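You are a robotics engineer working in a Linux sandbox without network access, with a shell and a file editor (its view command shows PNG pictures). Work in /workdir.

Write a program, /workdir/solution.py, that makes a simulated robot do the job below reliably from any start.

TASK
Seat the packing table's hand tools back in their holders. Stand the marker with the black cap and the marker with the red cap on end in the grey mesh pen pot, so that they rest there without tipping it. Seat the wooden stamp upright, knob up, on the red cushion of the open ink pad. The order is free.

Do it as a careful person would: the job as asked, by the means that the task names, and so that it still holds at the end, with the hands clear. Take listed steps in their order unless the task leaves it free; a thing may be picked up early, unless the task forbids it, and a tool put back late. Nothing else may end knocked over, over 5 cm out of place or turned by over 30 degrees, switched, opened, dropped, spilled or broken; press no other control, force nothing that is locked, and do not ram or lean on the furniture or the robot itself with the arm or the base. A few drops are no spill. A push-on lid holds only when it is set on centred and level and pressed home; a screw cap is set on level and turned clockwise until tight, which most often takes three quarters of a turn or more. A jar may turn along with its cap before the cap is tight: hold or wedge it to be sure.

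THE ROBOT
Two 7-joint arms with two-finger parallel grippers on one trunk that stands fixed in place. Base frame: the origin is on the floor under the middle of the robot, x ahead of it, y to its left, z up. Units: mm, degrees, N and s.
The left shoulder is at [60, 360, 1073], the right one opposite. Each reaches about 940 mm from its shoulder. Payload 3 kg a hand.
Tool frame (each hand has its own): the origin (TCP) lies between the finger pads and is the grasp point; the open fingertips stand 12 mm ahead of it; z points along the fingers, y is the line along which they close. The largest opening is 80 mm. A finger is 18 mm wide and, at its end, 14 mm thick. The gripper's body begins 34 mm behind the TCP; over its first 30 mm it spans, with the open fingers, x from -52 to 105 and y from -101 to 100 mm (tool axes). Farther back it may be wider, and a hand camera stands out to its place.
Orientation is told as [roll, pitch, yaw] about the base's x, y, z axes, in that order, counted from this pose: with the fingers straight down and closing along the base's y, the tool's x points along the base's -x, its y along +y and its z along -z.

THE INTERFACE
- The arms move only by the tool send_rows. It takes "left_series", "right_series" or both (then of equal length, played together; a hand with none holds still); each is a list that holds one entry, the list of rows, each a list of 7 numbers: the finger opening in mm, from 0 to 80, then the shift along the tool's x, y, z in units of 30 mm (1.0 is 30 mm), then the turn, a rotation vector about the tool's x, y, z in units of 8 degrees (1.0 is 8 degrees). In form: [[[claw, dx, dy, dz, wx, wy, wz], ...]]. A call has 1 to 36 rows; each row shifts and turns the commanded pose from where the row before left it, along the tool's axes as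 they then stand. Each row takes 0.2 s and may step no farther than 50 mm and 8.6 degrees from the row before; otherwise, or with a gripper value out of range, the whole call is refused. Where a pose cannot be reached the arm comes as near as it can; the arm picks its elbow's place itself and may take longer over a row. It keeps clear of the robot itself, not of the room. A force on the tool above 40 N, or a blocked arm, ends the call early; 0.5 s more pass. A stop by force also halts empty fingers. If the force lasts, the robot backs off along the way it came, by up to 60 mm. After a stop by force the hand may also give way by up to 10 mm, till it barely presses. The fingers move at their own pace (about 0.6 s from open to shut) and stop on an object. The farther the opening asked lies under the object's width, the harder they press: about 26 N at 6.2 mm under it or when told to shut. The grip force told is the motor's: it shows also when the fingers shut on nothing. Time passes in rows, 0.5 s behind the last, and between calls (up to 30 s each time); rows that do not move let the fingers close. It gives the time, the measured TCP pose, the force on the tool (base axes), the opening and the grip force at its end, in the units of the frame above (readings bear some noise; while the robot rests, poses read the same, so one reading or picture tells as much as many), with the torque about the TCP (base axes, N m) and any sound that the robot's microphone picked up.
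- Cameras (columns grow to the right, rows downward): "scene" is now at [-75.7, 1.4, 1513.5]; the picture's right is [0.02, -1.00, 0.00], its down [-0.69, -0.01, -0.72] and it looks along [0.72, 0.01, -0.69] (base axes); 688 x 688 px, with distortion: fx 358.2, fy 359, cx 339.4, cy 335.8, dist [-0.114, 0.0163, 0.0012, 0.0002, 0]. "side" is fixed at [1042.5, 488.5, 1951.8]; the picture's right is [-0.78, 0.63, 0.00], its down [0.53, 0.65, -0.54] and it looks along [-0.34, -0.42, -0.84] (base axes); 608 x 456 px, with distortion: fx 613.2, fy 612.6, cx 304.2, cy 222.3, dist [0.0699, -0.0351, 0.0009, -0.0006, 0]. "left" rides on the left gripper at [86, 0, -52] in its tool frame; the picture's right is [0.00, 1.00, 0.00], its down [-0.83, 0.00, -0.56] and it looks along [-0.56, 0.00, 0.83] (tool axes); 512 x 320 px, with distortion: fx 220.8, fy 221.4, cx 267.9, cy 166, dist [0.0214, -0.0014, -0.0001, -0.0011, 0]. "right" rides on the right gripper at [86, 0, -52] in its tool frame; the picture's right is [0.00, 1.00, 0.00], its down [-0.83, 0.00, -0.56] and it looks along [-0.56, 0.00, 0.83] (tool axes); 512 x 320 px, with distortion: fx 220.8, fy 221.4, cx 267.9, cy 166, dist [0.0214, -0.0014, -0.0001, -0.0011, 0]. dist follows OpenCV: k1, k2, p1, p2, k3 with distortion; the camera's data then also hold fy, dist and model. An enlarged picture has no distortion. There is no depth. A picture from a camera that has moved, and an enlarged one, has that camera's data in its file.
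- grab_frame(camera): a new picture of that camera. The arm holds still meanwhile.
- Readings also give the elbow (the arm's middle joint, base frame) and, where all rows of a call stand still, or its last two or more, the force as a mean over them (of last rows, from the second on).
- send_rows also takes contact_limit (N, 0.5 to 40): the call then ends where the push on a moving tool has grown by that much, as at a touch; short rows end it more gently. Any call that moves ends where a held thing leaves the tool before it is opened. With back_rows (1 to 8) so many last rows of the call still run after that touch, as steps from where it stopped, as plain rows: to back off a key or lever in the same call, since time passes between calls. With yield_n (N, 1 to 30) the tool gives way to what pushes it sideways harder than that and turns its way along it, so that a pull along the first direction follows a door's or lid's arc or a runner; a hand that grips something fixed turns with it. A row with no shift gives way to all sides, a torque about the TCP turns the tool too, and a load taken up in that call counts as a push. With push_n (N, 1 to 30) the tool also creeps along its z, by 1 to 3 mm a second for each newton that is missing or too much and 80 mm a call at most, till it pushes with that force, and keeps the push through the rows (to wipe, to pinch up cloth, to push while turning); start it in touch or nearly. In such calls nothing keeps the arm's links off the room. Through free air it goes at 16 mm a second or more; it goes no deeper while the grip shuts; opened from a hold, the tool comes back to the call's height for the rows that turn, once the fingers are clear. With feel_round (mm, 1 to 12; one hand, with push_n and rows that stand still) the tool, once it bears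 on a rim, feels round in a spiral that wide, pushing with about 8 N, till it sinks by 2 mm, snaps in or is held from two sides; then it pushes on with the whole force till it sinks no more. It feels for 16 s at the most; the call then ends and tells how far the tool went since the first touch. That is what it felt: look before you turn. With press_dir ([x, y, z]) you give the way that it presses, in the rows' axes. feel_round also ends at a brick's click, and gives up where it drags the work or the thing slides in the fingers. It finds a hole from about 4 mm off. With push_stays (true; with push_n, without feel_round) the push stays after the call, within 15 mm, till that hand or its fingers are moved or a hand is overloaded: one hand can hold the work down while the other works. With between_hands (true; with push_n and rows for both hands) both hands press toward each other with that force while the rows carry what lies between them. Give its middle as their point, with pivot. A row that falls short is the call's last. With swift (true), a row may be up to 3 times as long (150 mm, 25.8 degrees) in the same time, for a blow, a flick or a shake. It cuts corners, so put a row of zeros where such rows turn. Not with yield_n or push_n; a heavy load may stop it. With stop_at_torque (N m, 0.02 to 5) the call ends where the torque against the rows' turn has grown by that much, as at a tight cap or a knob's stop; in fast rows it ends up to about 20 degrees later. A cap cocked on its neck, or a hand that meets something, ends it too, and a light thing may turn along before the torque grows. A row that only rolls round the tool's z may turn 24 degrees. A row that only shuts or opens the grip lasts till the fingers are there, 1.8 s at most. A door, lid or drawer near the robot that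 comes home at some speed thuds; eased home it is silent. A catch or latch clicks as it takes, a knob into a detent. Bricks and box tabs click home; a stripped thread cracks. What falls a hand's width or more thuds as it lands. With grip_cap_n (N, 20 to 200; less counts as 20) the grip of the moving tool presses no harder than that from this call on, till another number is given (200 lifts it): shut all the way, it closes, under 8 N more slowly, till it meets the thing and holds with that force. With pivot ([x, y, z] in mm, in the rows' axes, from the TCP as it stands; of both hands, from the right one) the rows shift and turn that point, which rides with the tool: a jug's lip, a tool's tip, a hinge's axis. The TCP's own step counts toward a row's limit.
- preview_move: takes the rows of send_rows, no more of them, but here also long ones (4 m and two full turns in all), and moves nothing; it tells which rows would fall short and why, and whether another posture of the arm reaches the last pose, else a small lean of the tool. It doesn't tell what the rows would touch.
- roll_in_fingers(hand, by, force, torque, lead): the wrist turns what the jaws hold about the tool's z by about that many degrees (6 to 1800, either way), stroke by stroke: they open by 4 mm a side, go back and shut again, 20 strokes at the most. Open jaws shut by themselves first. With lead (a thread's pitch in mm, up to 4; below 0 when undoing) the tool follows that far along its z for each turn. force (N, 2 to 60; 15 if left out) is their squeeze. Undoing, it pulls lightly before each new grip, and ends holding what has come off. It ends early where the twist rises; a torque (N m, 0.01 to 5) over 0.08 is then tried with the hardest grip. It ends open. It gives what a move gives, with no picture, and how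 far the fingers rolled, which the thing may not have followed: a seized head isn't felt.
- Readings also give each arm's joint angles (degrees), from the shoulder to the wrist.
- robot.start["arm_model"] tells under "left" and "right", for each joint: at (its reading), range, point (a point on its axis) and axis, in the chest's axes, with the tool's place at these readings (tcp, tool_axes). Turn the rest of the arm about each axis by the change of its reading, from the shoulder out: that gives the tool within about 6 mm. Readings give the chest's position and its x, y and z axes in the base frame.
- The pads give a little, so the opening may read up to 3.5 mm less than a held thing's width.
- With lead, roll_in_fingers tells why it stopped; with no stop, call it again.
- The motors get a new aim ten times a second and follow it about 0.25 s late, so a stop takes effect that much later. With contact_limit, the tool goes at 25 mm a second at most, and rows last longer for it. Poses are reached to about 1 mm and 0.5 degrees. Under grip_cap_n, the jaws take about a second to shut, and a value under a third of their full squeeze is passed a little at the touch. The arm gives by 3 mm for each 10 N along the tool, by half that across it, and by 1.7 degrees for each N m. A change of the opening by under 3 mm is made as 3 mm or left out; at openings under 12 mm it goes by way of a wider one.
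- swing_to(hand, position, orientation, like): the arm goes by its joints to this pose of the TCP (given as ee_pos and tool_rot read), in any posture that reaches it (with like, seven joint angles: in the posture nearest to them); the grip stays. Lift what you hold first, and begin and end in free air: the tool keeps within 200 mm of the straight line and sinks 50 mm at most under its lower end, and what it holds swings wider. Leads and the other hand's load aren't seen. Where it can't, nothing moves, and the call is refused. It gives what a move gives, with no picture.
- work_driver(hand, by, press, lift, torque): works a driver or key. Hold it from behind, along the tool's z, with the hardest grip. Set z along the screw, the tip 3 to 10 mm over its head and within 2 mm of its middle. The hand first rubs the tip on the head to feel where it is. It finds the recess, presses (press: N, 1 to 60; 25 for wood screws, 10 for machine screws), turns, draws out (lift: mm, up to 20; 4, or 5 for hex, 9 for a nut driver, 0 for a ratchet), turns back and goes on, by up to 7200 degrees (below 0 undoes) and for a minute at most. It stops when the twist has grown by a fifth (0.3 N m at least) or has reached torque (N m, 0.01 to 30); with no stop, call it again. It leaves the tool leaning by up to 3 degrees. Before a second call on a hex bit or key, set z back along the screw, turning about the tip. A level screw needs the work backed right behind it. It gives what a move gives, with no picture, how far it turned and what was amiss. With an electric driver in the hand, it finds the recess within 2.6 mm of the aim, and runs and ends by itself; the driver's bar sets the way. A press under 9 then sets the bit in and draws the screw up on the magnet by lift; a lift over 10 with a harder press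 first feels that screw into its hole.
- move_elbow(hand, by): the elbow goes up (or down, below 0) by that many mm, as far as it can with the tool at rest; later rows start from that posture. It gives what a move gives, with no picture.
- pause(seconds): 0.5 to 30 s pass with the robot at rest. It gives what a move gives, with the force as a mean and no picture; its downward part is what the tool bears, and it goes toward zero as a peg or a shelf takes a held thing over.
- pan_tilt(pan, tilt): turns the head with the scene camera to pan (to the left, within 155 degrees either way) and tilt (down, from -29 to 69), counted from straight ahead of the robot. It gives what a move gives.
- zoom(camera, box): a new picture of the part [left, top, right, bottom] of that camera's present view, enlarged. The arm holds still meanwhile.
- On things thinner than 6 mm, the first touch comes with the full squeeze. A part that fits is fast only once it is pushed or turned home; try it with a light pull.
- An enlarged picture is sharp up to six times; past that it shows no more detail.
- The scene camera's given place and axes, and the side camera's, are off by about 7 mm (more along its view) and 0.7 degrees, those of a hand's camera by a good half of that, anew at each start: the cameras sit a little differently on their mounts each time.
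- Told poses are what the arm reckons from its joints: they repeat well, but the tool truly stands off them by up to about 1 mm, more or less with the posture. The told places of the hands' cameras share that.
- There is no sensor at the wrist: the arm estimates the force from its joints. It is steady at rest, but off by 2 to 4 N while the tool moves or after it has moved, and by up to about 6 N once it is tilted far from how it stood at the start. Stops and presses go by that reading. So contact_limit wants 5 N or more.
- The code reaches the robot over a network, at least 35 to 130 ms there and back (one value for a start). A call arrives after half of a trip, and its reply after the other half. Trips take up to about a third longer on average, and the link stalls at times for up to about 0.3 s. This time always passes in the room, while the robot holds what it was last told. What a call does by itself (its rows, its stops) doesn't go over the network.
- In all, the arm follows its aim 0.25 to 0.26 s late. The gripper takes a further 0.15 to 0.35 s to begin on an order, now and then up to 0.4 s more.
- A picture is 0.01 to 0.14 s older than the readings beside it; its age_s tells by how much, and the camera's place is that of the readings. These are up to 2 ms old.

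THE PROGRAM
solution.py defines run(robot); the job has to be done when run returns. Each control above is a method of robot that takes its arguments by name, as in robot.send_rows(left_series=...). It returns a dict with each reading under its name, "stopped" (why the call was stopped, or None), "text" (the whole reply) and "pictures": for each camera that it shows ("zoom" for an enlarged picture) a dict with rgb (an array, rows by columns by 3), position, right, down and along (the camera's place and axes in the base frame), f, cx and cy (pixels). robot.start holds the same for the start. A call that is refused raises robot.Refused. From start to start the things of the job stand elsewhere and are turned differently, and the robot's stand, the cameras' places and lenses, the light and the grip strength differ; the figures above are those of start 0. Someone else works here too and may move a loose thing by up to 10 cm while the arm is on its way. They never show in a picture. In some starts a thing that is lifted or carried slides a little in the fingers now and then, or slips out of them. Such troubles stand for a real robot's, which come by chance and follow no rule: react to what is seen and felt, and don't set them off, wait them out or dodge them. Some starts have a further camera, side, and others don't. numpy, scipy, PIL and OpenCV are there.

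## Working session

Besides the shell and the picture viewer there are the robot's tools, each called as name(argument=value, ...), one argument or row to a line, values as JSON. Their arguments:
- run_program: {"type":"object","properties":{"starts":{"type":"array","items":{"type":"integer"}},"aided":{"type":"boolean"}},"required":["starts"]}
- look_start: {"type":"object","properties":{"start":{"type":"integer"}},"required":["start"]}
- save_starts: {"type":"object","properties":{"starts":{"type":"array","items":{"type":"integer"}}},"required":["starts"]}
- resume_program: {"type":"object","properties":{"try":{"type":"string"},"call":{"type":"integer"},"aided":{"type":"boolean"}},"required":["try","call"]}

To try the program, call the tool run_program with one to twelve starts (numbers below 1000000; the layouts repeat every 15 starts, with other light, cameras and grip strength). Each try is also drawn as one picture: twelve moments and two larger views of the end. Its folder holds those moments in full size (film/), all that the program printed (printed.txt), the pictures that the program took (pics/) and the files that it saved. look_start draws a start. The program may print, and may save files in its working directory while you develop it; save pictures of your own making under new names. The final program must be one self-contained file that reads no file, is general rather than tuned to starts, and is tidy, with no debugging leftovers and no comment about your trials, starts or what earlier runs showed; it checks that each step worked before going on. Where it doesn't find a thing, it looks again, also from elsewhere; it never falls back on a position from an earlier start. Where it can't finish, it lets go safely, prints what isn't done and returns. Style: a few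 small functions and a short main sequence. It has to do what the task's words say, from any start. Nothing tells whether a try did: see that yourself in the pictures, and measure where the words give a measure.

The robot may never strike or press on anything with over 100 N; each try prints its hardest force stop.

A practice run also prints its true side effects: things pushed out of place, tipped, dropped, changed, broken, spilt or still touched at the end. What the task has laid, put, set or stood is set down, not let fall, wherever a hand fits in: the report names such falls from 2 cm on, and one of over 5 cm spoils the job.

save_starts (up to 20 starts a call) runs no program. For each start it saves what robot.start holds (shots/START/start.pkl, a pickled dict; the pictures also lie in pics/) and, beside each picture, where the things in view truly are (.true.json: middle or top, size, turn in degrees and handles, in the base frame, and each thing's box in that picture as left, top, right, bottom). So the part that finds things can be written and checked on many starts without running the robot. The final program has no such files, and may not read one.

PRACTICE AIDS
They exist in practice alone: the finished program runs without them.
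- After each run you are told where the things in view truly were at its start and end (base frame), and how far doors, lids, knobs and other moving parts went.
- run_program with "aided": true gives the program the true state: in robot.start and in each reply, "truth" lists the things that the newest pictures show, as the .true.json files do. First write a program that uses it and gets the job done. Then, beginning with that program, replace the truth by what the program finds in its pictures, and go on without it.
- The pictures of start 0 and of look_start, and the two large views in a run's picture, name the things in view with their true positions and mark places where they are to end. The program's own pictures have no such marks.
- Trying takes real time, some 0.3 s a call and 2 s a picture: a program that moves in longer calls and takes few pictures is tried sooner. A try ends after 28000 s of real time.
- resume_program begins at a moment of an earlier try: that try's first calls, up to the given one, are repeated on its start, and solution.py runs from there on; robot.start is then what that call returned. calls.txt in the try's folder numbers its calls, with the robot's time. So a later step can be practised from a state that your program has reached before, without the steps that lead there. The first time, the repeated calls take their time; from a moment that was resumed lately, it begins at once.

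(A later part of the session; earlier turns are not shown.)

```bash
cd /workdir; wc -l src/*.py; cat src/a_head.py; cat src/c_plan.py
```

```text
  233 src/a_head.py
  324 src/b_see.py
  226 src/c_plan.py
  122 src/d_steps.py
   63 src/z_dev.py
  968 total
"""Stand both markers in the pen pot and seat the stamp on the ink pad.

Poses are 4x4 matrices in the base frame, in mm. Things are found by fitting their known shapes
to camera pictures. A thing that no single grip can take to its holder is first laid down at a
handier spot; one that lies where no grip fits is first nudged into the open. After every move, good or bad, the table is surveyed anew.
"""
import functools
import itertools

import cv2
import numpy as np
from scipy.ndimage import maximum_filter1d
from scipy.optimize import least_squares
from scipy.sparse import csr_matrix
from scipy.sparse.csgraph import dijkstra
from scipy.spatial import KDTree
from scipy.spatial.transform import Rotation
from scipy.special import expit

TABLE = 760.0
POT_RADIUS, POT_FLOOR, POT_RIM = 40.0, 4.0, 98.0
CUSHION, CUSHION_TOP = (48.0, 29.0), 14.0       # half length and width; height
PAD = (55.0, 36.0)                              # half length and width; its lid lies beside it, along y
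MARKER_HALF, MARKER_RADIUS = 67.5, 9.0          # a marker's z runs from its middle to its cap
BLOCK, BLOCK_TOP = (28.7, 16.0), 20.6           # the stamp's z runs from its face to its knob
NECK, KNOB, KNOB_RADIUS, STAMP_TOP = 40.0, 64.0, 14.3, 75.5
CARTON = (221.0, 351.0, 130.0)                  # its origin is the middle of its front foot line
STRIP = 285.0                                   # the table reaches this far in front of the carton
MARKERS = ("red marker", "black marker")
THINGS = ("carton", "pad", "pot", "stamp", *MARKERS)
HOLDER = {"red marker": "pot", "black marker": "pot", "stamp": "pad"}
OPENING = {"red marker": 38.0, "black marker": 38.0, "stamp": 52.0}

SIDE = {"left": 1, "right": -1}
FINGERS_DOWN = np.diag([-1.0, 1.0, -1.0, 1.0])
TRAVEL = TABLE + 270                            # an empty hand clears everything at this height
RELAY = 3.0                                     # the planning cost of putting a thing down on the way

# How well a shape must match a picture to count as clearly seen, and to count as seen at all.
CLEAR = {"fingers": 0.5, "carton": 0.25, "pad": 0.5, "pot": 0.45, "stamp": 0.42, "red marker": 0.56, "black marker": 0.56}
FAINT = {name: 0.7 * score for name, score in CLEAR.items()}


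class Trouble(Exception):
    """A step did not go as planned."""


# ---------------------------------------------------------------- geometry

def stack(*columns):
    return np.stack(np.broadcast_arrays(*columns), -1).astype(float)


def grid(*axes):
    return np.array(list(itertools.product(*axes)), float)


def batches(items, size):
    return np.array_split(items, len(items) // size + 1)


def ranked(costs):
    """The indices of the finite costs, from the lowest up."""
    return zip(*np.unravel_index(np.argsort(costs, None)[:np.isfinite(costs).sum()], costs.shape))


def without(world, name):
    return {other: pose for other, pose in world.items() if other != name}


def dot(a, b):
    return np.einsum("...i,...i", a, b)


def unit(v):
    return v / np.sqrt(dot(v, v) + 1e-18)[..., None]


def heading(v):
    return np.degrees(np.arctan2(v[..., 1], v[..., 0]))


def shift(x=0, y=0, z=0):
    offset = stack(x, y, z)
    poses = np.tile(np.eye(4), offset.shape[:-1] + (1, 1))
    poses[..., :3, 3] = offset
    return poses


def turn(x=0, y=0, z=0):
    """Poses turned by these rotation vectors, in degrees."""
    vectors = stack(x, y, z)
    poses = np.tile(np.eye(4), (vectors.size // 3, 1, 1))
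    poses[:, :3, :3] = Rotation.from_rotvec(vectors.reshape(-1, 3), degrees=True).as_matrix()
    return poses.reshape(*vectors.shape[:-1], 4, 4)


def spun(poses, degrees):
    """The poses turned about the vertical through their origins."""
    origins = shift(*poses[..., :3, 3].T)
    return origins @ turn(z=degrees) @ np.linalg.inv(origins) @ poses


def swing(start, end):
    """The shortest turn from one direction to another."""
    return turn(*Rotation.align_vectors([end], [start])[0].as_rotvec(degrees=True))


def apply(poses, points):
    return np.asarray(points, float) @ np.swapaxes(poses[..., :3, :3], -1, -2) + poses[..., None, :3, 3]


def distance(poses, other):
    return np.linalg.norm(poses[..., :2, 3] - other[..., :2, 3], axis=-1)


def ring(radius, z, count=24):
    angles = np.arange(count) * 2 * np.pi / count
    return stack(radius * np.cos(angles), radius * np.sin(angles), z)


def slant(poses):
    """The angle between the poses' z and the vertical, either way up."""
    return np.degrees(np.arccos(np.minimum(abs(poses[..., 2, 2]), 1)))


def middle_of(name, poses):
    return poses[..., :3, 3] + poses[..., :3, 2] * {"stamp": STAMP_TOP / 2, "pot": POT_RIM / 2}.get(name, 0)


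def shoulder(hand):
    return np.array([60.0, 360.0 * SIDE[hand], 1073.0])


def easy_yaw(hand, tools):
    """The tool's yaw at which the wrist is in the middle of its range."""
    return heading(tools[..., :3, 3] - shoulder(hand)) - 45 * SIDE[hand]


def to_coords(hand, tools):
    """Tool poses as [x, y, z, tilt about x, tilt about y, yaw], with the yaw that the wrist can make."""
    up = -tools[..., :3, 2]
    tilt = unit(stack(-up[..., 1], up[..., 0])) * np.degrees(np.arccos(np.clip(up[..., 2:], -1, 1)))
    yaw = heading((turn(-tilt[..., 0], -tilt[..., 1]) @ tools @ FINGERS_DOWN)[..., :3, 0])
    middle = easy_yaw(hand, tools)
    return np.concatenate([tools[..., :3, 3], tilt, stack(middle + (yaw - middle + 180) % 360 - 180)], -1)


def to_pose(coords):
    x, y, z, tilt_x, tilt_y, yaw = np.moveaxis(coords, -1, 0)
    return shift(x, y, z) @ turn(tilt_x, tilt_y) @ turn(z=yaw) @ FINGERS_DOWN


def at_height(coords, z):
    return np.array([*coords[:2], z, *coords[3:]])


def between(start, end, mm, degrees):
    """Tool coordinates from start to end, in steps no longer than mm and degrees."""
    leg = end - start
    size = max(np.linalg.norm(leg[:3]) / mm, (np.linalg.norm(leg[3:5]) + abs(leg[5])) / degrees)
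    return np.linspace(start, end, int(size) + 2)


# ---------------------------------------------------------------- arms

class Arm:
    def __init__(self, robot, hand):
        self.robot, self.hand, self.state, self.claw = robot, hand, robot.start, 80.0

    @property
    def pose(self):
        roll, pitch, yaw = self.state[self.hand + "_tool_rot"]
        return shift(*self.state[self.hand + "_ee_pos"]) @ turn(z=yaw) @ turn(y=pitch) @ turn(roll) @ FINGERS_DOWN

    @property
    def coords(self):
        return to_coords(self.hand, self.pose)

    @property
    def holding(self):
        return self.claw == 0 and self.state[self.hand + "_gripper_width"] > 7

    def rows(self, way, mm, degrees):
        """Rows along straight legs through these tool coordinates."""
        legs = [between(a, b, mm, degrees)[1:] for a, b in itertools.pairwise([self.coords, *way])]
        poses = to_pose(np.vstack([self.coords, *legs]))
        steps = np.linalg.inv(poses[:-1]) @ poses[1:]
        turns = Rotation.from_matrix(steps[:, :3, :3]).as_rotvec(degrees=True)
        return np.column_stack([np.full(len(steps), self.claw), steps[:, :3, 3] / 30, turns / 8]).tolist()

    def send(self, rows, **options):
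        """Play the rows; tell why they were stopped, if they were."""
        for first in range(0, len(rows), 36):
            self.state = self.robot.send_rows(**{self.hand + "_series": [rows[first:first + 36]]}, **options)
            if self.state["stopped"]:
                return self.state["stopped"]
        return None

    def reaches(self, way):
        try:
            return "fall short" not in self.robot.preview_move(**{self.hand + "_series": [self.rows(way, 400, 30)]})["text"]
        except self.robot.Refused:
            return False

    def move(self, *way):
        stopped = self.send(self.rows(way, 35, 7))
        if stopped or abs(self.coords - way[-1]).max() > 8:
            raise Trouble(f"the {self.hand} arm did not get there: {stopped or 'out of reach'}")

    def lower(self, end, beyond, force):
        """Line up over these coordinates and feel the way down to them, or slowly a little beyond, till a touch."""
        self.move(at_height(end, self.coords[2]))
        for height, mm in ((4, 15), (-beyond, 2)) if beyond else ((0, 15),):
            if self.send(self.rows([at_height(end, end[2] + height)], mm, 4), contact_limit=force):
                break
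        if self.coords[2] > end[2] + 5 + beyond / 2 or np.linalg.norm(self.coords[:2] - end[:2]) > 8:
            raise Trouble(f"the {self.hand} hand was stopped on its way down")

    def grip(self, claw):
        self.claw = claw
        self.send([[claw, 0, 0, 0, 0, 0, 0]])

    def park(self, y=470):
        """Rise and go to a rest from which the hand's camera overlooks the table."""
        self.send(self.rows([at_height(self.coords, max(self.coords[2], TRAVEL))], 35, 7))
        self.grip(80)
        rest = [430, y * SIDE[self.hand], 1130]
        try:
            self.state = self.robot.swing_to(hand=self.hand, position=rest, orientation=[0, -12, -40 * SIDE[self.hand]],
                                             like=[-18, -30, 0, 142, 0, 60, -58])
        except self.robot.Refused:
            self.send(self.rows([[*rest, 0, 0, -40 * SIDE[self.hand]]], 35, 7))


# ---------------------------------------------------------------- room and reach

def parts(name):
    """A thing's bulk as a list of (points in its own frame, radius round them)."""
    if name in MARKERS:
        return [(grid([0], [0], np.linspace(z - 20, z + 20, 4)), MARKER_RADIUS + 1) for z in (-40, 0, 40)]
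    if name == "stamp":
        return [(grid([-BLOCK[0], 0, BLOCK[0]], [-BLOCK[1], BLOCK[1]], [2, BLOCK_TOP]), 2),
                (grid([0], [0], [BLOCK_TOP + 10, KNOB]), KNOB_RADIUS + 2)]
    if name == "pot":
        return [(grid([0], [0], [POT_RIM - POT_RADIUS - 7]), POT_RADIUS + 7)]
    if name == "pad":
        return [(grid([-PAD[0], PAD[0]], [-PAD[1], 3 * PAD[1]], [10]), 2)]
    return [(grid([0, CARTON[0]], [-CARTON[1] / 2, CARTON[1] / 2], [CARTON[2]]), 5),
            (grid([0, 400], [0, 1200], [8]), 0), (grid([45, 400], [0, 1200], [70]), 0)]     # the tray and its cups


def body_points(name):
    return np.vstack([(points[:, None] + ring(radius, 0, 4)).reshape(-1, 3) for points, radius in parts(name)])


def hand_points(claw):
    """Points on the hand at this opening, on its camera and wherever its wrist may be."""
    inner, across = claw / 2, np.linspace(-103, 103, 9)
    return np.vstack([grid([-9, 9], [-inner - 14, -inner, inner, inner + 14], [12, -4]),
                      grid([-11, 11], [-inner - 24, inner + 24], [-20]), grid([-20, 0, 20], across, [-34]),
                      grid([-28, 28], across, [-70, -110]), grid([-52], [-17, 17], [-45, -82]),
                      grid([55, 80, 105], [-15, 15], [-43, -75]), grid([-37, 37], [-90, -45, 45], [-115]), ring(140, -172, 28)])


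def gaps(points, world):
    """For each part of the things, taken as solid down to the table: how far the points lie beside it and above it."""
    for name, pose in world.items():
        for corners, radius in parts(name):
            corners = apply(pose, corners)
            middle, size, angle = cv2.minAreaRect(corners[:, :2].astype(np.float32))
            x, y = (np.maximum(abs(points @ axis - axis[:2] @ middle) - side / 2, 0) for axis, side in zip(turn(z=-angle)[:2, :3], size))
            yield name, np.sqrt(x * x + y * y) - radius, points[..., 2] - corners[:, 2].max() - radius


def crowding(poses, points, world):
    """A cost for how near the points come to the things at each pose; infinite at a touch, unless it only nudges a marker."""
    costs = []
    for batch in batches(poses, 200):
        placed, room = apply(batch, points), np.full(len(batch), 60.0)
        for name, beside, above in gaps(placed, world):
            gap = np.maximum(beside, 2 * above).min(-1)
            room = np.minimum(room, np.maximum(gap, 3.1 + gap / 10) if name in MARKERS else gap)
        costs.append(np.where((room > 2) & (placed[..., 2].min(-1) > TABLE - 1), 25 / np.maximum(room, 2), np.inf))
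    return np.concatenate(costs)


def strain(hand, tools):
    """A cost for the arm's stretch, the wrist's bend and twist and the tool's tilt; infinite out of reach."""
    coords, along = to_coords(hand, tools), tools[..., :3, 2]
    back = shoulder(hand) - tools[..., :3, 3] + 207 * along
    inward = unit(back - dot(back, along)[..., None] * along)
    reach = 88 * inward - back                                          # from the shoulder to the wrist
    stretch, ahead = np.linalg.norm(reach, axis=-1), unit(reach)
    fold = np.arccos(np.minimum((stretch ** 2 + 47624) / (785.6 * stretch), 1))[..., None] + 0.21
    forearm = ahead * np.cos(fold) - unit([0, 0, 1] - ahead * ahead[..., 2:]) * np.sin(fold)
    bend = np.degrees(np.arcsin(np.clip(dot(forearm, inward), -1, 1)))
    twist = abs(coords[..., 5] - easy_yaw(hand, tools))
    tilt = np.linalg.norm(coords[..., 3:5], axis=-1)
    excess = np.maximum(stack(stretch - 660, bend - 10, twist - 125), 0) @ [1 / 25, 1 / 4, 1 / 15]
    return np.where((stretch < 708) & (bend < 21) & (twist < 160) & (tilt < 62), excess + (tilt / 45) ** 4 / 2, np.inf)


def effort(hands, claw, tools, others):
    """For each of the hands, the cost of being at these poses."""
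    costs = np.array([strain(hand, tools) for hand in hands])
    possible = np.isfinite(costs).any(0)
    costs[:, possible] += crowding(tools[possible], hand_points(claw), others)
    return costs


def clearance(coords, points, others, margin):
    """The lowest heights for a tool at these coordinates that keep these points off the table and the things."""
    placed = apply(to_pose(coords), points)
    lifts = [np.where(beside < margin, 20 - above, -np.inf) for _, beside, above in gaps(placed, others)]
    return coords[:, 2] + functools.reduce(np.maximum, lifts, TABLE + 25 - placed[..., 2]).max(-1)


def hazard(middles, others):
    """A cost for how likely a thing that drops from these points is to leave the table or to land in a corner."""
    height, to_edge = middles[:, 2] - TABLE, middles[:, 0] - others["carton"][0, 3] + STRIP
    room, scatter = np.min([beside for _, beside, _ in gaps(middles, others)], 0), 12 + height / 4
    return expit(-to_edge / scatter) + expit((40 - room) / scatter) / 4 + (height / 300) ** 2


def route(hand, name, others, held, start, end):
    """The way from above the start to above the end on which a drop of the held thing would do the least harm."""
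    attitudes = between(start, end, np.inf, 13.9)[:, 3:]
    x, y, turned = goal = *np.round((end - start)[:2] / 24).astype(int), len(attitudes) - 1
    cells = grid(range(min(x, 0) - 5, max(x, 0) + 6), range(min(y, 0) - 5, max(y, 0) + 6), range(turned + 1))
    first, last = (abs(cells - cell).sum(1).argmin() for cell in (0, goal))
    nodes = np.column_stack([start[:2] + 24 * cells[:, :2], np.zeros(len(cells)), attitudes[cells[:, 2].astype(int)]])
    nodes[last] = end
    points = np.vstack([hand_points(OPENING[name]), apply(held, body_points(name))])
    nodes[:, 2] = clearance(nodes, points, others, np.minimum(2 + 8 * abs(cells).max(1, keepdims=True), 16))
    tools = to_pose(nodes)
    costs = hazard(middle_of(name, tools @ held), others) + np.minimum(strain(hand, tools), 999) / 50
    a, b = KDTree(cells).query_pairs(1, np.inf, output_type="ndarray").T
    lengths = np.linalg.norm((nodes[a] - nodes[b]) / [35, 35, 35, 7, 7, 7], axis=1) + 0.1
    graph = csr_matrix((lengths * (costs[a] + costs[b]), (a, b)), (len(cells), len(cells)))
    _, onward = dijkstra(graph, directed=False, indices=last, return_predecessors=True)
    path = [first]
    while path[-1] != last:
        path.append(onward[path[-1]])
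    way = nodes[path]
    way[:, 2] = maximum_filter1d(way[:, 2], 3)
    return way


# ---------------------------------------------------------------- planning

def in_holder(name, world):
    if name not in world or HOLDER[name] not in world:
        return False
    pose = np.linalg.inv(world[HOLDER[name]]) @ world[name]
    if name == "stamp":
        corners = apply(pose, grid([-BLOCK[0], BLOCK[0]], [-BLOCK[1], BLOCK[1]], [0]))
        return slant(pose) < 12 and (abs(corners[:, :2]) < CUSHION).all()
    return slant(pose) < 45 and distance(pose, np.eye(4)) < POT_RADIUS


def grips(name):
    """Tool poses in the thing's own frame, with the camera facing its free end, and a cost for a poor hold or view of it."""
    if name == "stamp":
        side, lean = grid(range(0, 360, 15), (15, 30, 45, 50, 90)).T
        return shift(z=NECK) @ turn(z=side) @ turn(y=-lean) @ FINGERS_DOWN @ shift(z=-3), 0 * lean
    flip, spot, lean = np.vstack([grid((0, 180), (49, 56), (45, 50, 55)), grid((0, 180), (-49, -25, 0, 25, 49), (70, 90))]).T
    fingertips = 12 * np.sin(np.radians(lean)) + 9 * np.cos(np.radians(lean))
    poses = turn(flip) @ shift(MARKER_RADIUS - fingertips - 1, 0, spot) @ turn(y=-lean) @ FINGERS_DOWN
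    return poses, 1.5 * (spot > 50) + np.where(flip, 0.7, 2.5) * ((lean - 45) / 10) ** 2


def seats(name, others):
    """The poses in which the thing sits in its holder, and the cost of each."""
    if name == "stamp":
        askew, flip = grid((0, -6, 6, -12, 12), (0, 180)).T
        return others["pad"] @ shift(z=CUSHION_TOP) @ turn(z=askew + flip), (askew / 10) ** 2
    slot, lean, spin, flip = grid(range(0, 360, 30), (0, 10, 18), range(0, 360, 15), (0, 180)).T
    poses = (shift(*others["pot"][:3, 3]) @ turn(z=slot) @ shift(16, 0, POT_FLOOR) @ turn(y=-lean)
             @ shift(z=MARKER_HALF) @ turn(z=spin) @ turn(flip))
    mates = {mate: others[mate] for mate in MARKERS if in_holder(mate, others)}
    far_side = 1 - np.cos(np.radians(slot))         # the first marker leaves the near side to the second
    return poses, lean / 6 + (crowding(poses, body_points(name), mates) / 3 if mates else far_side)


def spots(name, others):
    """Free poses on the table in which the thing can wait between two moves, and the cost of each."""
    rests = np.reshape(RESTS[name], (-1, 4, 4))
    x, y, spin, rest = grid(range(-210, -50, 36), range(-240, 241, 40), range(0, 360, 30), range(len(rests))).T
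    poses = shift(others["carton"][0, 3] + x, y, TABLE) @ turn(z=spin) @ rests[rest.astype(int)]
    costs = crowding(shift(z=2) @ poses, body_points(name), others)
    return poses[costs < 1.2], (costs + abs(x + 140) / 100 + 2 * (rest > 0))[costs < 1.2]


def transfers(name, world, used):
    """Ways to move the thing in one grip, to its holder or to a spot on the way there, best first.

    Each is (hand, tool coordinates at the start and at the end, "seat" or "lay"). Grips that were used before cost more.
    """
    def price(tools):
        repeats = sum((abs(tools - tool) < [0.2, 0.2, 0.2, 15]).all((-2, -1)) for tool in used)
        return effort(SIDE, OPENING[name], tools, others) + np.where(repeats < 2, 2.5 * repeats, np.inf)

    others, (holds, hold_costs) = without(world, name), grips(name)
    (goals, goal_costs), (stops, stop_costs) = seats(name, others), spots(name, others)
    picks, places = spun(world[name] @ holds[:, None], SKEWS), np.vstack([goals, stops]) @ holds[:, None]
    taking, placing = price(picks) + abs(SKEWS) / 6, price(places)      # by hand, grip and skew or target
    placing[..., :len(goals)] += hold_costs[:, None]
    onward = np.append(goal_costs, np.full(len(stops), np.inf))
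    for _ in range(3):
        regrip = (placing + (placing + onward).min(2, keepdims=True)).min((0, 1))
        onward[len(goals):] = RELAY + stop_costs + regrip[len(goals):]
    starts, ends = (np.array([to_coords(hand, tools) for hand in SIDE]) for tools in (picks, places))
    starts = np.take_along_axis(starts, taking.argmin(2)[..., None, None], 2)
    travel = abs(ends - starts) @ [0.001, 0.001, 0, 0, 0, 0.003]
    for hand, hold, target in ranked(taking.min(2, keepdims=True) + travel + placing + onward):
        yield list(SIDE)[hand], starts[hand, hold, 0], ends[hand, hold, target], "seat" if target < len(goals) else "lay"


def nudges(name, world, used):
    """Ways to push the thing with the shut fingers to where a grip fits, best first, each in the form of a transfer."""
    random, others, pose = np.random.default_rng(len(used)), without(world, name), world[name]
    spot, bearing, runup, push, tilt_x, tilt_y, yaw = random.uniform((-1, 0, 18, 15, -35, -35, 0), (1, 2 * np.pi, 50, 70, 35, 35, 360), (40000, 7)).T
    along, offset = stack(np.cos(bearing), np.sin(bearing), 0), np.outer(spot, pose[:3, 2]) * (60 if name in MARKERS else 30)
    x, y, _ = (middle_of(name, pose) + offset).T
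    tools = to_pose(stack(x, y, TABLE + 15 + np.hypot(tilt_x, tilt_y) / 7, tilt_x, tilt_y, yaw))
    starts, ends = (shift(*(mm * along.T)) @ tools for mm in (-runup, push - 20))
    lever = np.cross(offset, along)[:, 2] / 40      # a push beside the middle turns the thing more and shifts it less
    pushed = shift(*(push / (1 + lever ** 2) * along.T)) @ spun(pose, np.degrees(push / 40 * lever / (1 + lever ** 2)))
    costs = effort(SIDE, 0, starts, world) / 2 + 50 * hazard(middle_of(name, pushed), others)
    for way in np.argsort(costs.min(0))[:300]:
        ...


def reachable(arms, ways):
    """The first of these ways that its arm can follow."""
    refused = []
    for hand, start, end, aim in ways:
        trial = np.append(start, end)
        if not any((abs(trial - other) < 12).all() for other in refused):
            if arms[hand].reaches([at_height(start, TRAVEL), start, at_height(end, end[2] + 120), end]):
                return arms[hand], start, end, aim
            refused.append(trial)
        if len(refused) == 30:
            break
    return None


def next_step(arms, world, used):
    """The next thing to move and how: a marker beside the pad, else the stamp, else the marker nearer to the pot."""
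    def urgency(name):
        to_pad, to_pot = (distance(world[name], world.get(holder, np.eye(4))) for holder in ("pad", "pot"))
        return (len(used[name]) // 4, *((170, 0) if name == "stamp" else (min(to_pad, 171), to_pot)))

    todo = [name for name, holder in HOLDER.items() if name in world and holder in world and not in_holder(name, world)]
    for ways, name in itertools.product((transfers, nudges), sorted(todo, key=urgency)):
        if way := reachable(arms, ways(name, world, used[name])):
            return name, *way
    return None
```

```bash
cd /workdir; cat src/b_see.py
```

```text
# ---------------------------------------------------------------- shapes as seen
# A probe is a point on an edge: its place, its surface normal, the edge's direction, the range of
# cosines between normal and line of sight in which it shows, and the way that the colour changes
# from its outer to its inner side (all zero where that depends on the background).

ANY, LIGHT, DARK = np.zeros(3), np.array([0, 1.0, 0]), np.array([-1.0, 0, 0])
RED, BROWN = np.array([1.0, -1, 0]), np.array([1.0, 1, -1.8])


def probes(points, normals, tangents, window, colour):
    return np.hstack([np.broadcast_to(part, (len(points), np.shape(part)[-1]))
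                      for part in (points, normals, tangents, window, colour)])


def outline(profile, colour):
    """Probes on the outline of a turned shape with this profile of (radius, z)."""
    normals = unit(np.gradient(np.array(profile, float), axis=0)[:, ::-1] * [1, -1])
    return np.vstack([probes(ring(*point, 18), ring(*normal, 18), ANY, (-0.174, 0.174), colour)
                      for point, normal in zip(profile, normals)])


def band(radius, z, colour, least=0.2, count=24):
    """Probes round a turned shape; their inner side is the upper one."""
    outward = ring(1, 0, count)
    return probes(ring(radius, z, count), outward, np.cross([0, 0, 1], outward), (least, 1), colour)


def border(corners, normal, colour, step):
    """Probes along a line through these corners; their inner side is on its left."""
    return np.vstack([probes(np.linspace(a, b, int(np.linalg.norm(b - a) / step) + 3)[1:-1], normal, unit(b - a), (0.05, 1), colour)
                      for a, b in itertools.pairwise(corners)])


def face(pose, x, y, colour, step):
    """Probes round a rectangle of these half sizes that faces along the pose's z."""
    return border(apply(pose, stack([x, x, -x, -x, x], [-y, y, y, -y, -y], 0)), pose[:3, 2], colour, step)


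def marker_probes(cap):
    return np.vstack([outline(stack(8.3, np.linspace(-55, 13, 7)), ANY), outline(stack(9.3, np.linspace(23, 62, 5)), cap),
                      band(8.3, -60, LIGHT), band(8.3, 18, -LIGHT), band(8, -MARKER_HALF, ANY, -1, 8), band(7, MARKER_HALF, ANY, -1, 8)])


def stamp_probes(colour):
    (x, y), z = BLOCK, (BLOCK_TOP - 5.5) / 2
    block = shift(z=BLOCK_TOP - z)
    handle = [(7.6, 27), (6.4, 33), (6.2, 39), (7.2, 45), (9.4, 51), (12.5, 57), (14.3, 63), (14.2, 69), (11.6, 74)]
    return np.vstack([outline(handle, colour), band(10.5, STAMP_TOP, ANY, -1, 7), face(block @ shift(z=z), x, y, colour, 14)]
                     + [face(block @ turn(z=a) @ shift(x) @ turn(y=90), z, y, colour, 14) for a in (0, 180)]
                     + [face(block @ turn(z=a) @ shift(y=y) @ turn(-90), x, z, colour, 14) for a in (0, 180)])


FINGER = stack([-9, -9, 9, 9, 9], [42, 48, 48, 48, 41], [-6, -6, -6, 9, 9])
PROBES = {
    "fingers": np.vstack([border(pad, (1, 0, 0), DARK, 1) for pad in (FINGER, FINGER[::-1] * [1, -1, 1])]),
    "red marker": marker_probes(RED),
    "black marker": marker_probes(DARK),
    "stamp": np.vstack([stamp_probes(BROWN), stamp_probes(ANY)]),
    "pot": np.vstack([outline(stack(39.5, np.linspace(10, 90, 10)), ANY), band(POT_RADIUS, 0, ANY, 0, 48),
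                      band(POT_RADIUS, POT_RIM, ANY, -1, 36), band(POT_RADIUS, POT_RIM - 4, ANY, -1, 36), band(41, 8, ANY, -1, 24)]),
    "pad": np.vstack([face(shift(z=CUSHION_TOP), *np.add(CUSHION, 1.5), RED, 4), face(shift(0, 72, 6), 55, 36, ANY, 12)]),
    "carton": face(shift(z=CARTON[2] / 2) @ turn(y=-90), CARTON[2] / 2, CARTON[1] / 2, BROWN, 10),
}
PAINT = {       # colours at heights along a thing's z
    "red marker": [((-45, -20, 5), LIGHT), ((30, 55), RED)],
    "black marker": [((-45, -20, 5), LIGHT), ((30, 55), DARK / 2)],
    "stamp": [((12, KNOB), BROWN + LIGHT / 2)],
    "pad": [((CUSHION_TOP,), RED)],
}
RESTS = {       # the ways in which a thing can rest
    "red marker": shift(z=MARKER_RADIUS) @ turn(y=90),
    "black marker": shift(z=MARKER_RADIUS) @ turn(y=90),
    "stamp": np.array([np.eye(4), shift(z=BLOCK[1]) @ turn(91), shift(z=34) @ turn(y=108)]),
}


# ---------------------------------------------------------------- fitting shapes to pictures

def project(picture, points):
    """The pixels at which the picture shows these points."""
    seen = (points - picture["position"]) @ np.transpose([picture["right"], picture["down"], picture["along"]])
    flat = seen[..., :2] / np.maximum(seen[..., 2:], 1)
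    k1, k2 = picture.get("dist", (0, 0))[:2]
    r2 = np.minimum((flat ** 2).sum(-1, keepdims=True), 3)
    return flat * (1 + k1 * r2 + k2 * r2 ** 2) * picture["f"] + [picture["cx"], picture["cy"]]


def sample(image, pixels, outside=cv2.BORDER_CONSTANT):
    """The image's values at these pixels."""
    rows = np.resize(pixels.astype(np.float32), (len(pixels) // 1000 + 1, 1000, 2))
    return cv2.remap(image, rows, None, cv2.INTER_LINEAR, None, outside).reshape(-1, image.shape[2])[:len(pixels)]


def slopes(picture, blur):
    """The steps in each colour's logarithm across and down the picture, at this blur in pixels."""
    smooth = cv2.GaussianBlur(picture["log"], (0, 0), blur)
    return [cv2.Sobel(smooth, -1, *way, scale=np.hypot(blur, 0.7) / 3.2) for way in ((1, 0), (0, 1))]


def match(picture, steps, model, poses):
    """How well the picture's edges agree with the probes at each pose: 1 at best, 0 by chance."""
    points, normals, tangents, windows, colours = np.split(model, [3, 6, 9, 11], 1)
    places, turned = apply(poses, points), np.swapaxes(poses[:, :3, :3], 1, 2)
    sights = picture["position"] - places
    facing = dot(normals @ turned, sights) / np.sqrt(dot(sights, sights))
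    which, probe = shown = np.nonzero((facing >= windows[:, 0]) & (facing <= windows[:, 1]))
    outward = np.cross((tangents @ turned)[shown], sights[shown]) + (normals * ~tangents.any(1)[:, None] @ turned)[shown]
    x, y = unit(outward @ np.transpose([picture["right"], picture["down"]])).T[..., None]
    pixels = project(picture, places[shown])
    right, down = (sample(step, pixels) for step in steps)
    across, along, colour = right * x + down * y, right * y - down * x, colours[probe]
    signed = colours.any(1)[probe]
    across = np.where(signed, -dot(across, colour), np.sqrt(dot(across, across) / 2))
    along = np.where(signed, dot(along, colour), np.sqrt(dot(along, along) / 2))
    agree = np.where(signed, across, across - along) / np.sqrt(across ** 2 + np.where(signed, 6, 1) * along ** 2 + 0.02)
    return np.bincount(which, agree, len(poses)) / np.maximum(np.bincount(which, None, len(poses)), 1)


def scale(picture, pose):
    """Pixels to the mm at this pose."""
    return picture["f"] / np.linalg.norm(pose[:3, 3] - picture["position"])


def colours_at(picture, image, poses, z):
    """The image's mean value at these heights along each pose's z."""
    spots = (project(picture, poses[:, :3, 3] + height * poses[:, :3, 2]) for height in z)
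    return np.mean([sample(image, pixels, cv2.BORDER_REPLICATE) for pixels in spots], 0)


def coloured(picture, name, poses):
    """Near 1 at the poses where the stamp shows wood, or a marker its own dark cap on a light barrel; else near 0."""
    if name == "stamp":
        redness = colours_at(picture, picture["log"], poses, range(14, 70, 10)) @ RED
        return expit(30 * (redness - 0.1)) * expit(30 * (0.55 - redness))
    cap = colours_at(picture, picture["log"], poses, range(26, 60, 8)) - colours_at(picture, picture["log"], poses, range(-50, 12, 10))
    return expit(-10 * (cap @ LIGHT + 0.25)) * expit((20 if name == "red marker" else -20) * (cap @ RED - 0.2))


def fit(picture, name, guesses, spread, about=None, pull=0.0):
    """The best match of the thing near these guesses, and its pose.

    A guess may shift and turn by the spread, about itself or in the frame about, at a cost of pull for each mm or degree.
    """
    random = np.random.default_rng(0)
    guesses = np.reshape(guesses, (-1, 4, 4))
    starts = np.resize(guesses, (max(len(guesses), 2000), 4, 4))
    frames = shift(*starts[:, :3, 3].T) if about is None else np.broadcast_to(about, starts.shape)
    starts = np.linalg.inv(frames) @ starts
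    moves, brood = random.uniform(-1, 1, (len(starts), 6)) * spread, 1
    moves[:len(guesses)] = 0
    for blur, keep in zip((3.5, 3.5, 3, 2.5, 2, 1.5, 1, 1, 0.8, 0.8), (80, 50, 30, 16, 8, 4, 2, 1, 1, 1)):
        steps = slopes(picture, max(blur * min(scale(picture, guesses[0]), 1.4), 0.8))
        poses = frames @ shift(*moves.T[:3]) @ turn(*moves.T[3:]) @ starts
        scores = np.concatenate([match(picture, steps, PROBES[name], batch) for batch in batches(poses, 300)])
        if name in HOLDER and about is None:
            scores *= coloured(picture, name, poses)
        scores -= pull * np.linalg.norm(moves, axis=1)
        fittest = scores.reshape(-1, brood).argmax(1) + np.arange(0, len(scores), brood)
        brood = 200 // keep + 10
        parents = np.repeat(fittest[np.argsort(-scores[fittest])[:keep]], brood)
        jitter = random.normal(0, 1.5 * blur, (len(parents), 6)) * (np.arange(len(parents)) % brood / brood)[:, None]
        frames, starts, moves = frames[parents], starts[parents], np.clip(moves[parents] + jitter, np.negative(spread), spread)
    return scores.max(), poses[scores.argmax()]


def resting(name, world, near):
    """Random poses in which the thing might rest on the table, on the pad or in the pot: near that pose, or anywhere."""
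    random = np.random.default_rng(0)
    if near is not None:
        origin, low, high, count = shift(*near[:2, 3], TABLE), (-115, -115), (115, 115), 40000
    elif name == "carton":
        origin, low, high, count = shift(z=TABLE), (700, -520), (1050, -140), 5000
    else:
        origin, low, high, count = world["carton"], (-320, -260), (0, 760), 200000
    x, y, yaw = random.uniform((*low, 0), (*high, 360 * (name not in ("carton", "pot"))), (count, 3)).T
    poses = origin @ shift(x, y) @ turn(z=yaw) @ np.resize(RESTS.get(name, np.eye(4)), (count, 4, 4))
    if name in HOLDER and "pad" in world:
        over_pad = (abs(apply(np.linalg.inv(world["pad"]), poses[:, :3, 3])[:, :2]) < PAD).all(1)
        poses[over_pad, 2, 3] += CUSHION_TOP
    if name in MARKERS and "pot" in world:
        foot, top = random.uniform(-29, 29, (2, 2, 20000))
        lean = np.degrees(np.arctan((top - foot) / (POT_RIM - POT_FLOOR)))
        inside = shift(*foot, POT_FLOOR) @ turn(-lean[1], lean[0]) @ shift(z=MARKER_HALF) @ turn(np.resize((0, 180), 20000))
        poses = np.vstack([poses, world["pot"] @ inside[np.maximum(np.hypot(*foot), np.hypot(*top)) < 30]])
    return poses


def locate(picture, name, world, near=None):
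    """The best match of the thing at rest, near that pose or anywhere, and its pose."""
    poses = resting(name, world, near)
    size = int(70 * scale(picture, poses[0])) + 1
    contrast = picture["log"] - cv2.blur(picture["log"], (size, size))
    hints = sum((colours_at(picture, contrast, poses, z) @ paint for z, paint in PAINT.get(name, ())), np.zeros(len(poses)))
    hints[abs(project(picture, poses[:, :3, 3]) / picture["rgb"].shape[1::-1] - 0.5).max(1) > 0.5] = -np.inf
    guesses = poses[np.argsort(-hints, kind="stable")[:5000 if near is None else 2500]]
    if near is not None:
        x, y, yaw = grid(range(-15, 16, 5), range(-15, 16, 5), (0,) if name in ("carton", "pot") else (-8, 0, 8)).T
        guesses = np.vstack([shift(x, y) @ spun(near, yaw), guesses])
    return fit(picture, name, guesses, (14, 14, 0, 0, 0, {"carton": 2, "pot": 0}.get(name, 20)))


# ---------------------------------------------------------------- cameras

def corrected(picture, fix):
    """The picture with its camera shifted and turned by this fix, in its own axes."""
    axes = np.array([picture["right"], picture["down"], picture["along"]])
    right, down, along = turn(*fix[3:])[:3, :3].T @ axes
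    return dict(picture, position=picture["position"] + fix[:3] @ axes, right=right, down=down, along=along)


class Eyes:
    """The cameras, each corrected for the way it sits on its mount."""

    def __init__(self, robot):
        self.robot, self.fixes = robot, {camera: np.zeros(6) for camera in ("scene", *SIDE)}

    def develop(self, camera, picture):
        return corrected(dict(picture, camera=camera, log=np.log(picture["rgb"].astype(np.float32) + 12)), self.fixes[camera])

    def frame(self, camera):
        return self.develop(camera, self.robot.grab_frame(camera=camera)["pictures"][camera])

    def zoom(self, frame, point, radius):
        """An enlarged picture of what lies within the radius of this point."""
        size, half = np.array(frame["rgb"].shape[1::-1]), radius * scale(frame, shift(*point))
        middle = np.clip(project(frame, np.asarray(point)), 0, size)
        box = np.clip([middle - half, middle + half], 0, size).ravel().tolist()
        return self.develop(frame["camera"], self.robot.zoom(camera=frame["camera"], box=box)["pictures"]["zoom"])

    def calibrate(self, frame, seen, true, error):
        """Correct the frame's camera, to which these true points seem to be at the seen ones, give or take the error."""
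        def misfit(fix):
            pixels = project(corrected(frame, fix), true) - project(frame, seen)
            return np.append(pixels / scale(frame, shift(*seen[0])) / error, fix / [7, 7, 7, 0.7, 0.7, 0.7])
        self.fixes[frame["camera"]] += least_squares(misfit, np.zeros(6), loss="soft_l1").x


def calibrate_hand(eyes, arm):
    """Correct a hand's camera by where it shows the open fingers."""
    frame, corners = eyes.frame(arm.hand), np.vstack([FINGER, FINGER * [1, -1, 1]])
    score, seen = fit(frame, "fingers", arm.pose, (16, 16, 16, 0, 0, 0), arm.pose)
    if score > CLEAR["fingers"]:
        eyes.calibrate(frame, apply(seen, corners), apply(arm.pose, corners), 0.3)


def calibrate_head(eyes, arms, world):
    """Correct the head's camera by where the hands' cameras show, from near by, the things that it found."""
    seen, true = [], []
    for hand, arm in arms.items():
        for name, pose in without(world, "carton").items():
            if pose[1, 3] * SIDE[hand] > 0:
                arm.send(arm.rows([[pose[0, 3] - 150, pose[1, 3], TRAVEL, 0, 0, 0]], 40, 7))
                score, found = fit(eyes.frame(hand), name, pose, (50, 50, 0, 0, 0, 4))
                if score > CLEAR[name]:
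                    seen.append(pose[:3, 3])
                    true.append(found[:3, 3])
        arm.park()
    if seen:
        eyes.calibrate(eyes.frame("scene"), np.array(seen), np.array(true), 2)


def sightings(eyes, view, name, world, last):
    """Matches of the thing in enlarged pictures: where it last was, then where the camera's overview suggests."""
    frame, overview = view
    for near in (last, None):
        if near is None:
            near = locate(overview, name, world)[1]
        yield locate(eyes.zoom(frame, middle_of(name, near), 300 if name == "carton" else 130), name, world, near)


def survey(eyes, before, cameras=("scene", *SIDE)):
    """Find all things anew, each with one camera after another till it shows clearly."""
    @functools.cache
    def view(camera):
        frame = eyes.frame(camera)
        return frame, eyes.zoom(frame, (720, -100, TABLE), 560)

    world = {}
    for name in THINGS:
        best = (FAINT[name], None)
        for sighting in (s for camera in cameras for s in sightings(eyes, view(camera), name, world, before.get(name))):
            best = max(best, sighting, key=lambda s: s[0])
            if best[0] > CLEAR[name]:
                break
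        if best[1] is not None:
            world[name] = best[1]
        elif name == "carton":
            break
    return world


def look(eyes, arm, name, world, tool, tolerance):
    """Refresh the thing's pose from the hand's camera, and return the tool's pose moved along with its axis."""
    picture, expected = eyes.frame(arm.hand), world[name]
    score, seen = locate(picture, name, world, expected)
    if name == "stamp" and slant(seen) > 20:        # it may have fallen onto something
        score, seen = fit(picture, name, seen, np.full(6, 20), pull=0.003)
    if score < FAINT[name]:
        raise Trouble(f"the {name} is not where it was")
    world[name] = seen
    moved = shift(*seen[:3, 3]) @ swing(expected[:3, 2], seen[:3, 2]) @ shift(*-expected[:3, 3]) @ tool
    if distance(moved, tool) > tolerance or seen[:3, 2] @ expected[:3, 2] < np.cos(np.radians(tolerance)):
        raise Trouble(f"the {name} has been moved")
    return moved


def check_holder(eyes, name, world):
    """Make sure that the head's camera does not show the holder elsewhere."""
    score, seen = locate(eyes.zoom(eyes.frame("scene"), middle_of(name, world[name]), 160), name, world, world[name])
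    if score > CLEAR[name] and distance(seen, world[name]) > 15:
        world[name] = seen
        raise Trouble(f"the {name} has been moved")


def in_hand(eyes, arm, name, held):
    """The held thing's pose in the tool's frame; it may have slid and swung between the fingers."""
    pivot = held[:3, 3] - held[:3, 2] * (held[:3, 3] @ held[:3, 2])
    about = arm.pose @ shift(*pivot) @ turn(y=np.degrees(np.arctan2(held[0, 2], held[2, 2])))
    spread = (4, 2, 6, 5, 30, 10) if name == "stamp" else (3, 2, 20, 4, 45, 0)
    picture = eyes.frame(arm.hand)
    picture["log"][:5] = picture["log"][5]          # the camera's housing shows in the top rows
    return np.linalg.inv(arm.pose) @ fit(picture, name, arm.pose @ held, spread, about, 0.003)[1]
```

```bash
cd /workdir; cat src/d_steps.py; cat src/z_dev.py; cat dev/make.sh
```

```text
# ---------------------------------------------------------------- handling

def take(eyes, arm, name, world, pick):
    """Look at the thing from ever closer and grip it; return its pose in the tool's frame."""
    arm.claw, tool, hand = OPENING[name], to_pose(pick), hand_points(OPENING[name])
    hover = np.append(middle_of(name, world[name]) - 140 * tool[:3, 2], pick[3:])
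    hover[2] = max(hover[2], *clearance(between(pick, hover, 20, 5), hand, world, 15))
    arm.move(at_height(hover, TRAVEL), hover)
    for height, tolerance in ((40, 30), (0, 15)):
        tool = look(eyes, arm, name, world, tool, tolerance)
        if np.isinf(crowding(tool[None], hand, without(world, name))):
            raise Trouble(f"there is no room for the hand at the {name}")
        arm.lower(to_coords(arm.hand, shift(z=height) @ tool), 0, 8)
    held = np.linalg.inv(arm.pose) @ world[name]
    arm.grip(0)
    if not arm.holding:
        raise Trouble(f"the fingers missed the {name}")
    return swing(held[:3, 2], held[:3, 2] * [1, 0, 1]) @ held if name in MARKERS else held


def choose_place(arm, name, others, held, near, final):
    """The best tool coordinates, like the near ones, that bring the held thing to a seat or to a free spot."""
    targets, costs = (seats if final else spots)(name, others)
    places = targets @ np.linalg.inv(held)
    coords = to_coords(arm.hand, places)
    costs = costs + abs(coords - near) @ [0.02, 0.02, 0, 0.03, 0.03, 0.03]
    costs += effort([arm.hand], OPENING[name], shift(z=3) @ places, others)[0]
    if not np.isfinite(costs).any():
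        raise Trouble(f"there is no place for the {name} as it is held")
    return coords[costs.argmin()]


def carry(arm, name, others, held, end):
    """Take the held thing to above these tool coordinates."""
    arm.move(*route(arm.hand, name, others, held, arm.coords, end))
    if not arm.holding:
        raise Trouble(f"the {name} slipped out")


def deliver(eyes, arm, name, others, held, place, final):
    """Carry the held thing over, check how it is held and where its holder is, and set it down."""
    place = choose_place(arm, name, others, held, place, final)
    carry(arm, name, others, held, place)
    if final or name == "stamp":
        held[:] = in_hand(eyes, arm, name, held)
        place = choose_place(arm, name, others, held, place, final)
        carry(arm, name, others, held, place)
    if final:
        check_holder(eyes, HOLDER[name], others)
    arm.lower(place, 15, 6)


def put(eyes, arm, name, world, held, place, final):
    """Set the held thing down at its place, or else on a free spot, and let go."""
    others = without(world, name)
    for to_holder in (final, final, final, False, False):
        try:
            deliver(eyes, arm, name, others, held, place, to_holder)
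            break
        except Trouble as trouble:
            arm.grip(0)
            if not arm.holding:
                raise Trouble(f"the {name} slipped out") from trouble
            print(f"Setting the {name} down anew: {trouble}")
    else:
        arm.send(arm.rows([at_height(arm.coords, TABLE)], 15, 4), contact_limit=6)
    world.update(others, **{name: arm.pose @ held})
    arm.grip(OPENING[name])


def nudge(arm, start, end):
    """Push gently along the table with the shut fingers."""
    arm.claw = 0
    arm.move(at_height(start, TRAVEL), at_height(start, TABLE + 170))
    arm.lower(start, 0, 8)
    arm.send(arm.rows([end], 10, 4), contact_limit=8)


def attempt(eyes, world, used, name, arm, start, end, aim):
    """Carry out one step, as far as it goes. The arm ends parked."""
    used[name].append(to_pose(start))
    try:
        if aim == "nudge":
            nudge(arm, start, end)
        else:
            put(eyes, arm, name, world, take(eyes, arm, name, world, start), end, aim == "seat")
    except Trouble as trouble:
        print(f"Looking again: {trouble}")
    arm.park()


def examine(eyes, arms, before):
    """Survey the table; if a thing is missing, once more with the hands' cameras elsewhere."""
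    world = survey(eyes, before)
    if len(world) < len(THINGS):
        for arm in arms.values():
            arm.park(250)
        world = {**survey(eyes, {**before, **world}), **world}
        for arm in arms.values():
            arm.park()
    return world


def run(robot):
    arms, eyes, used = {hand: Arm(robot, hand) for hand in SIDE}, Eyes(robot), {name: [] for name in HOLDER}
    robot.pan_tilt(pan=-5, tilt=43)
    for arm in arms.values():
        arm.park()
        calibrate_hand(eyes, arm)
    world = survey(eyes, {}, ["scene"])
    calibrate_head(eyes, arms, world)
    world = examine(eyes, arms, world)
    for _ in range(24):
        step = next_step(arms, world, used)
        if not step:
            break
        attempt(eyes, world, used, *step)
        world = examine(eyes, arms, world)
    undone = [f"the {name} is not seen in the {holder}" for name, holder in HOLDER.items() if not in_holder(name, world)]
    print("Not done: " + "; ".join(undone) if undone else "Done: both markers stand in the pot and the stamp sits on the pad.")


# ---------------------------------------------------------------- DEV ONLY
import pickle, time, builtins
np.set_printoptions(suppress=True, linewidth=200, precision=0)
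REC, DEV = [], {"truth": [], "t0": time.time()}
LOGF = open("log.txt", "w")
def LOG(*a):
    builtins.print(*a, file=LOGF, flush=True)
def print(*a):
    LOG("PRINT", *a); builtins.print(*a)

class Spy:
    def __init__(self, robot): self._r = robot
    def __getattr__(self, k):
        f = getattr(self._r, k)
        if k in ("start", "Refused"): return f
        def g(**kw):
            r = f(**kw)
            DEV["last"] = r
            if r.get("truth"): DEV["truth"] = r["truth"]
            if k == "preview_move" and "fall short" in r["text"]: LOG("  preview", r["text"][:200].replace("\n", " "))
            if k in ("send_rows", "swing_to"):
                h = kw.get("hand") or ("left" if "left_series" in kw else "right")
                LOG("  ", k, h, len(kw.get(h + "_series", [[]])[0]), kw.get("contact_limit", ""), "t", r["time_s"], r[h + "_ee_pos"], r[h + "_tool_rot"], "w", r[h + "_gripper_width"],
                    np.array(r[h + "_joint angles"]), (r["stopped"] or "")[:90], r.get("sound") or "")
            return r
        return g

_develop = Eyes.develop
def develop(self, camera, picture):
    p = _develop(self, camera, picture)
    q = {k: v for k, v in p.items() if k != "log"}; q["rgb"] = cv2.imencode(".jpg", p["rgb"], [1, 97, cv2.IMWRITE_JPEG_SAMPLING_FACTOR, cv2.IMWRITE_JPEG_SAMPLING_FACTOR_444])[1]
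    p["id"] = len(REC); REC.append(dict(picture=q, camera=camera, truth=DEV["last"].get("truth", []), fits=[], time=DEV["last"].get("time_s")))
    return p
Eyes.develop = develop

_fit = fit
def fit(picture, name, guesses, spread, about=None, pull=0.0):
    score, pose = _fit(picture, name, guesses, spread, about, pull)
    r = REC[picture["id"]]; r["fits"].append(dict(name=name, score=score, pose=pose, guess=np.reshape(guesses, (-1, 4, 4))[0], about=about))
    key = {"pot": "pen pot", "pad": "ink pad", "stamp": "inspection stamp", "red marker": "marker pen", "black marker": "marker pen"}.get(name)
    ts = [np.array(t.get("top", t.get("centre"))) for t in r["truth"] if t["name"] == key and ("top" if name == "pad" else "centre") in t]
    mid = middle_of(name, pose) + ([0, 0, 14] if name == "pad" else 0)
    err = min((mid - t for t in ts), key=np.linalg.norm) if ts else ""
    LOG(f"    fit #{picture['id']} {picture['camera']} f={picture['f']:.0f} {name}{' HELD' if about is not None else ''} {score:.2f}", mid, f"slant {slant(pose):.0f}", "err", err)
    return score, pose

_attempt = attempt
def attempt(eyes, world, used, name, arm, grip, place, aim):
    LOG("PRINT STEP", name, arm.hand, {"seat": "final", "lay": "relay"}.get(aim, aim), grip, place)
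    builtins.print(name, arm.hand, aim, end="; ")
    _attempt(eyes, world, used, name, arm, grip, place, aim)
_survey = survey
def survey(eyes, *a):
    w = _survey(eyes, *a); LOG("SURVEY", {k: (middle_of(k, v).round().tolist(), round(slant(v))) for k, v in w.items()}, "real", round(time.time() - DEV["t0"]))
    return w
_run = run
def run(robot):
    try:
        _run(Spy(robot))
    finally:
        pickle.dump(REC, open("rec.pkl", "wb"))
cd /workdir
if [ "$1" = final ]; then cat src/[a-d]_*.py > solution.py; else cat src/[a-d]_*.py src/z_dev.py > solution.py; fi
python -m py_compile solution.py && wc solution.py; rm -rf __pycache__
```

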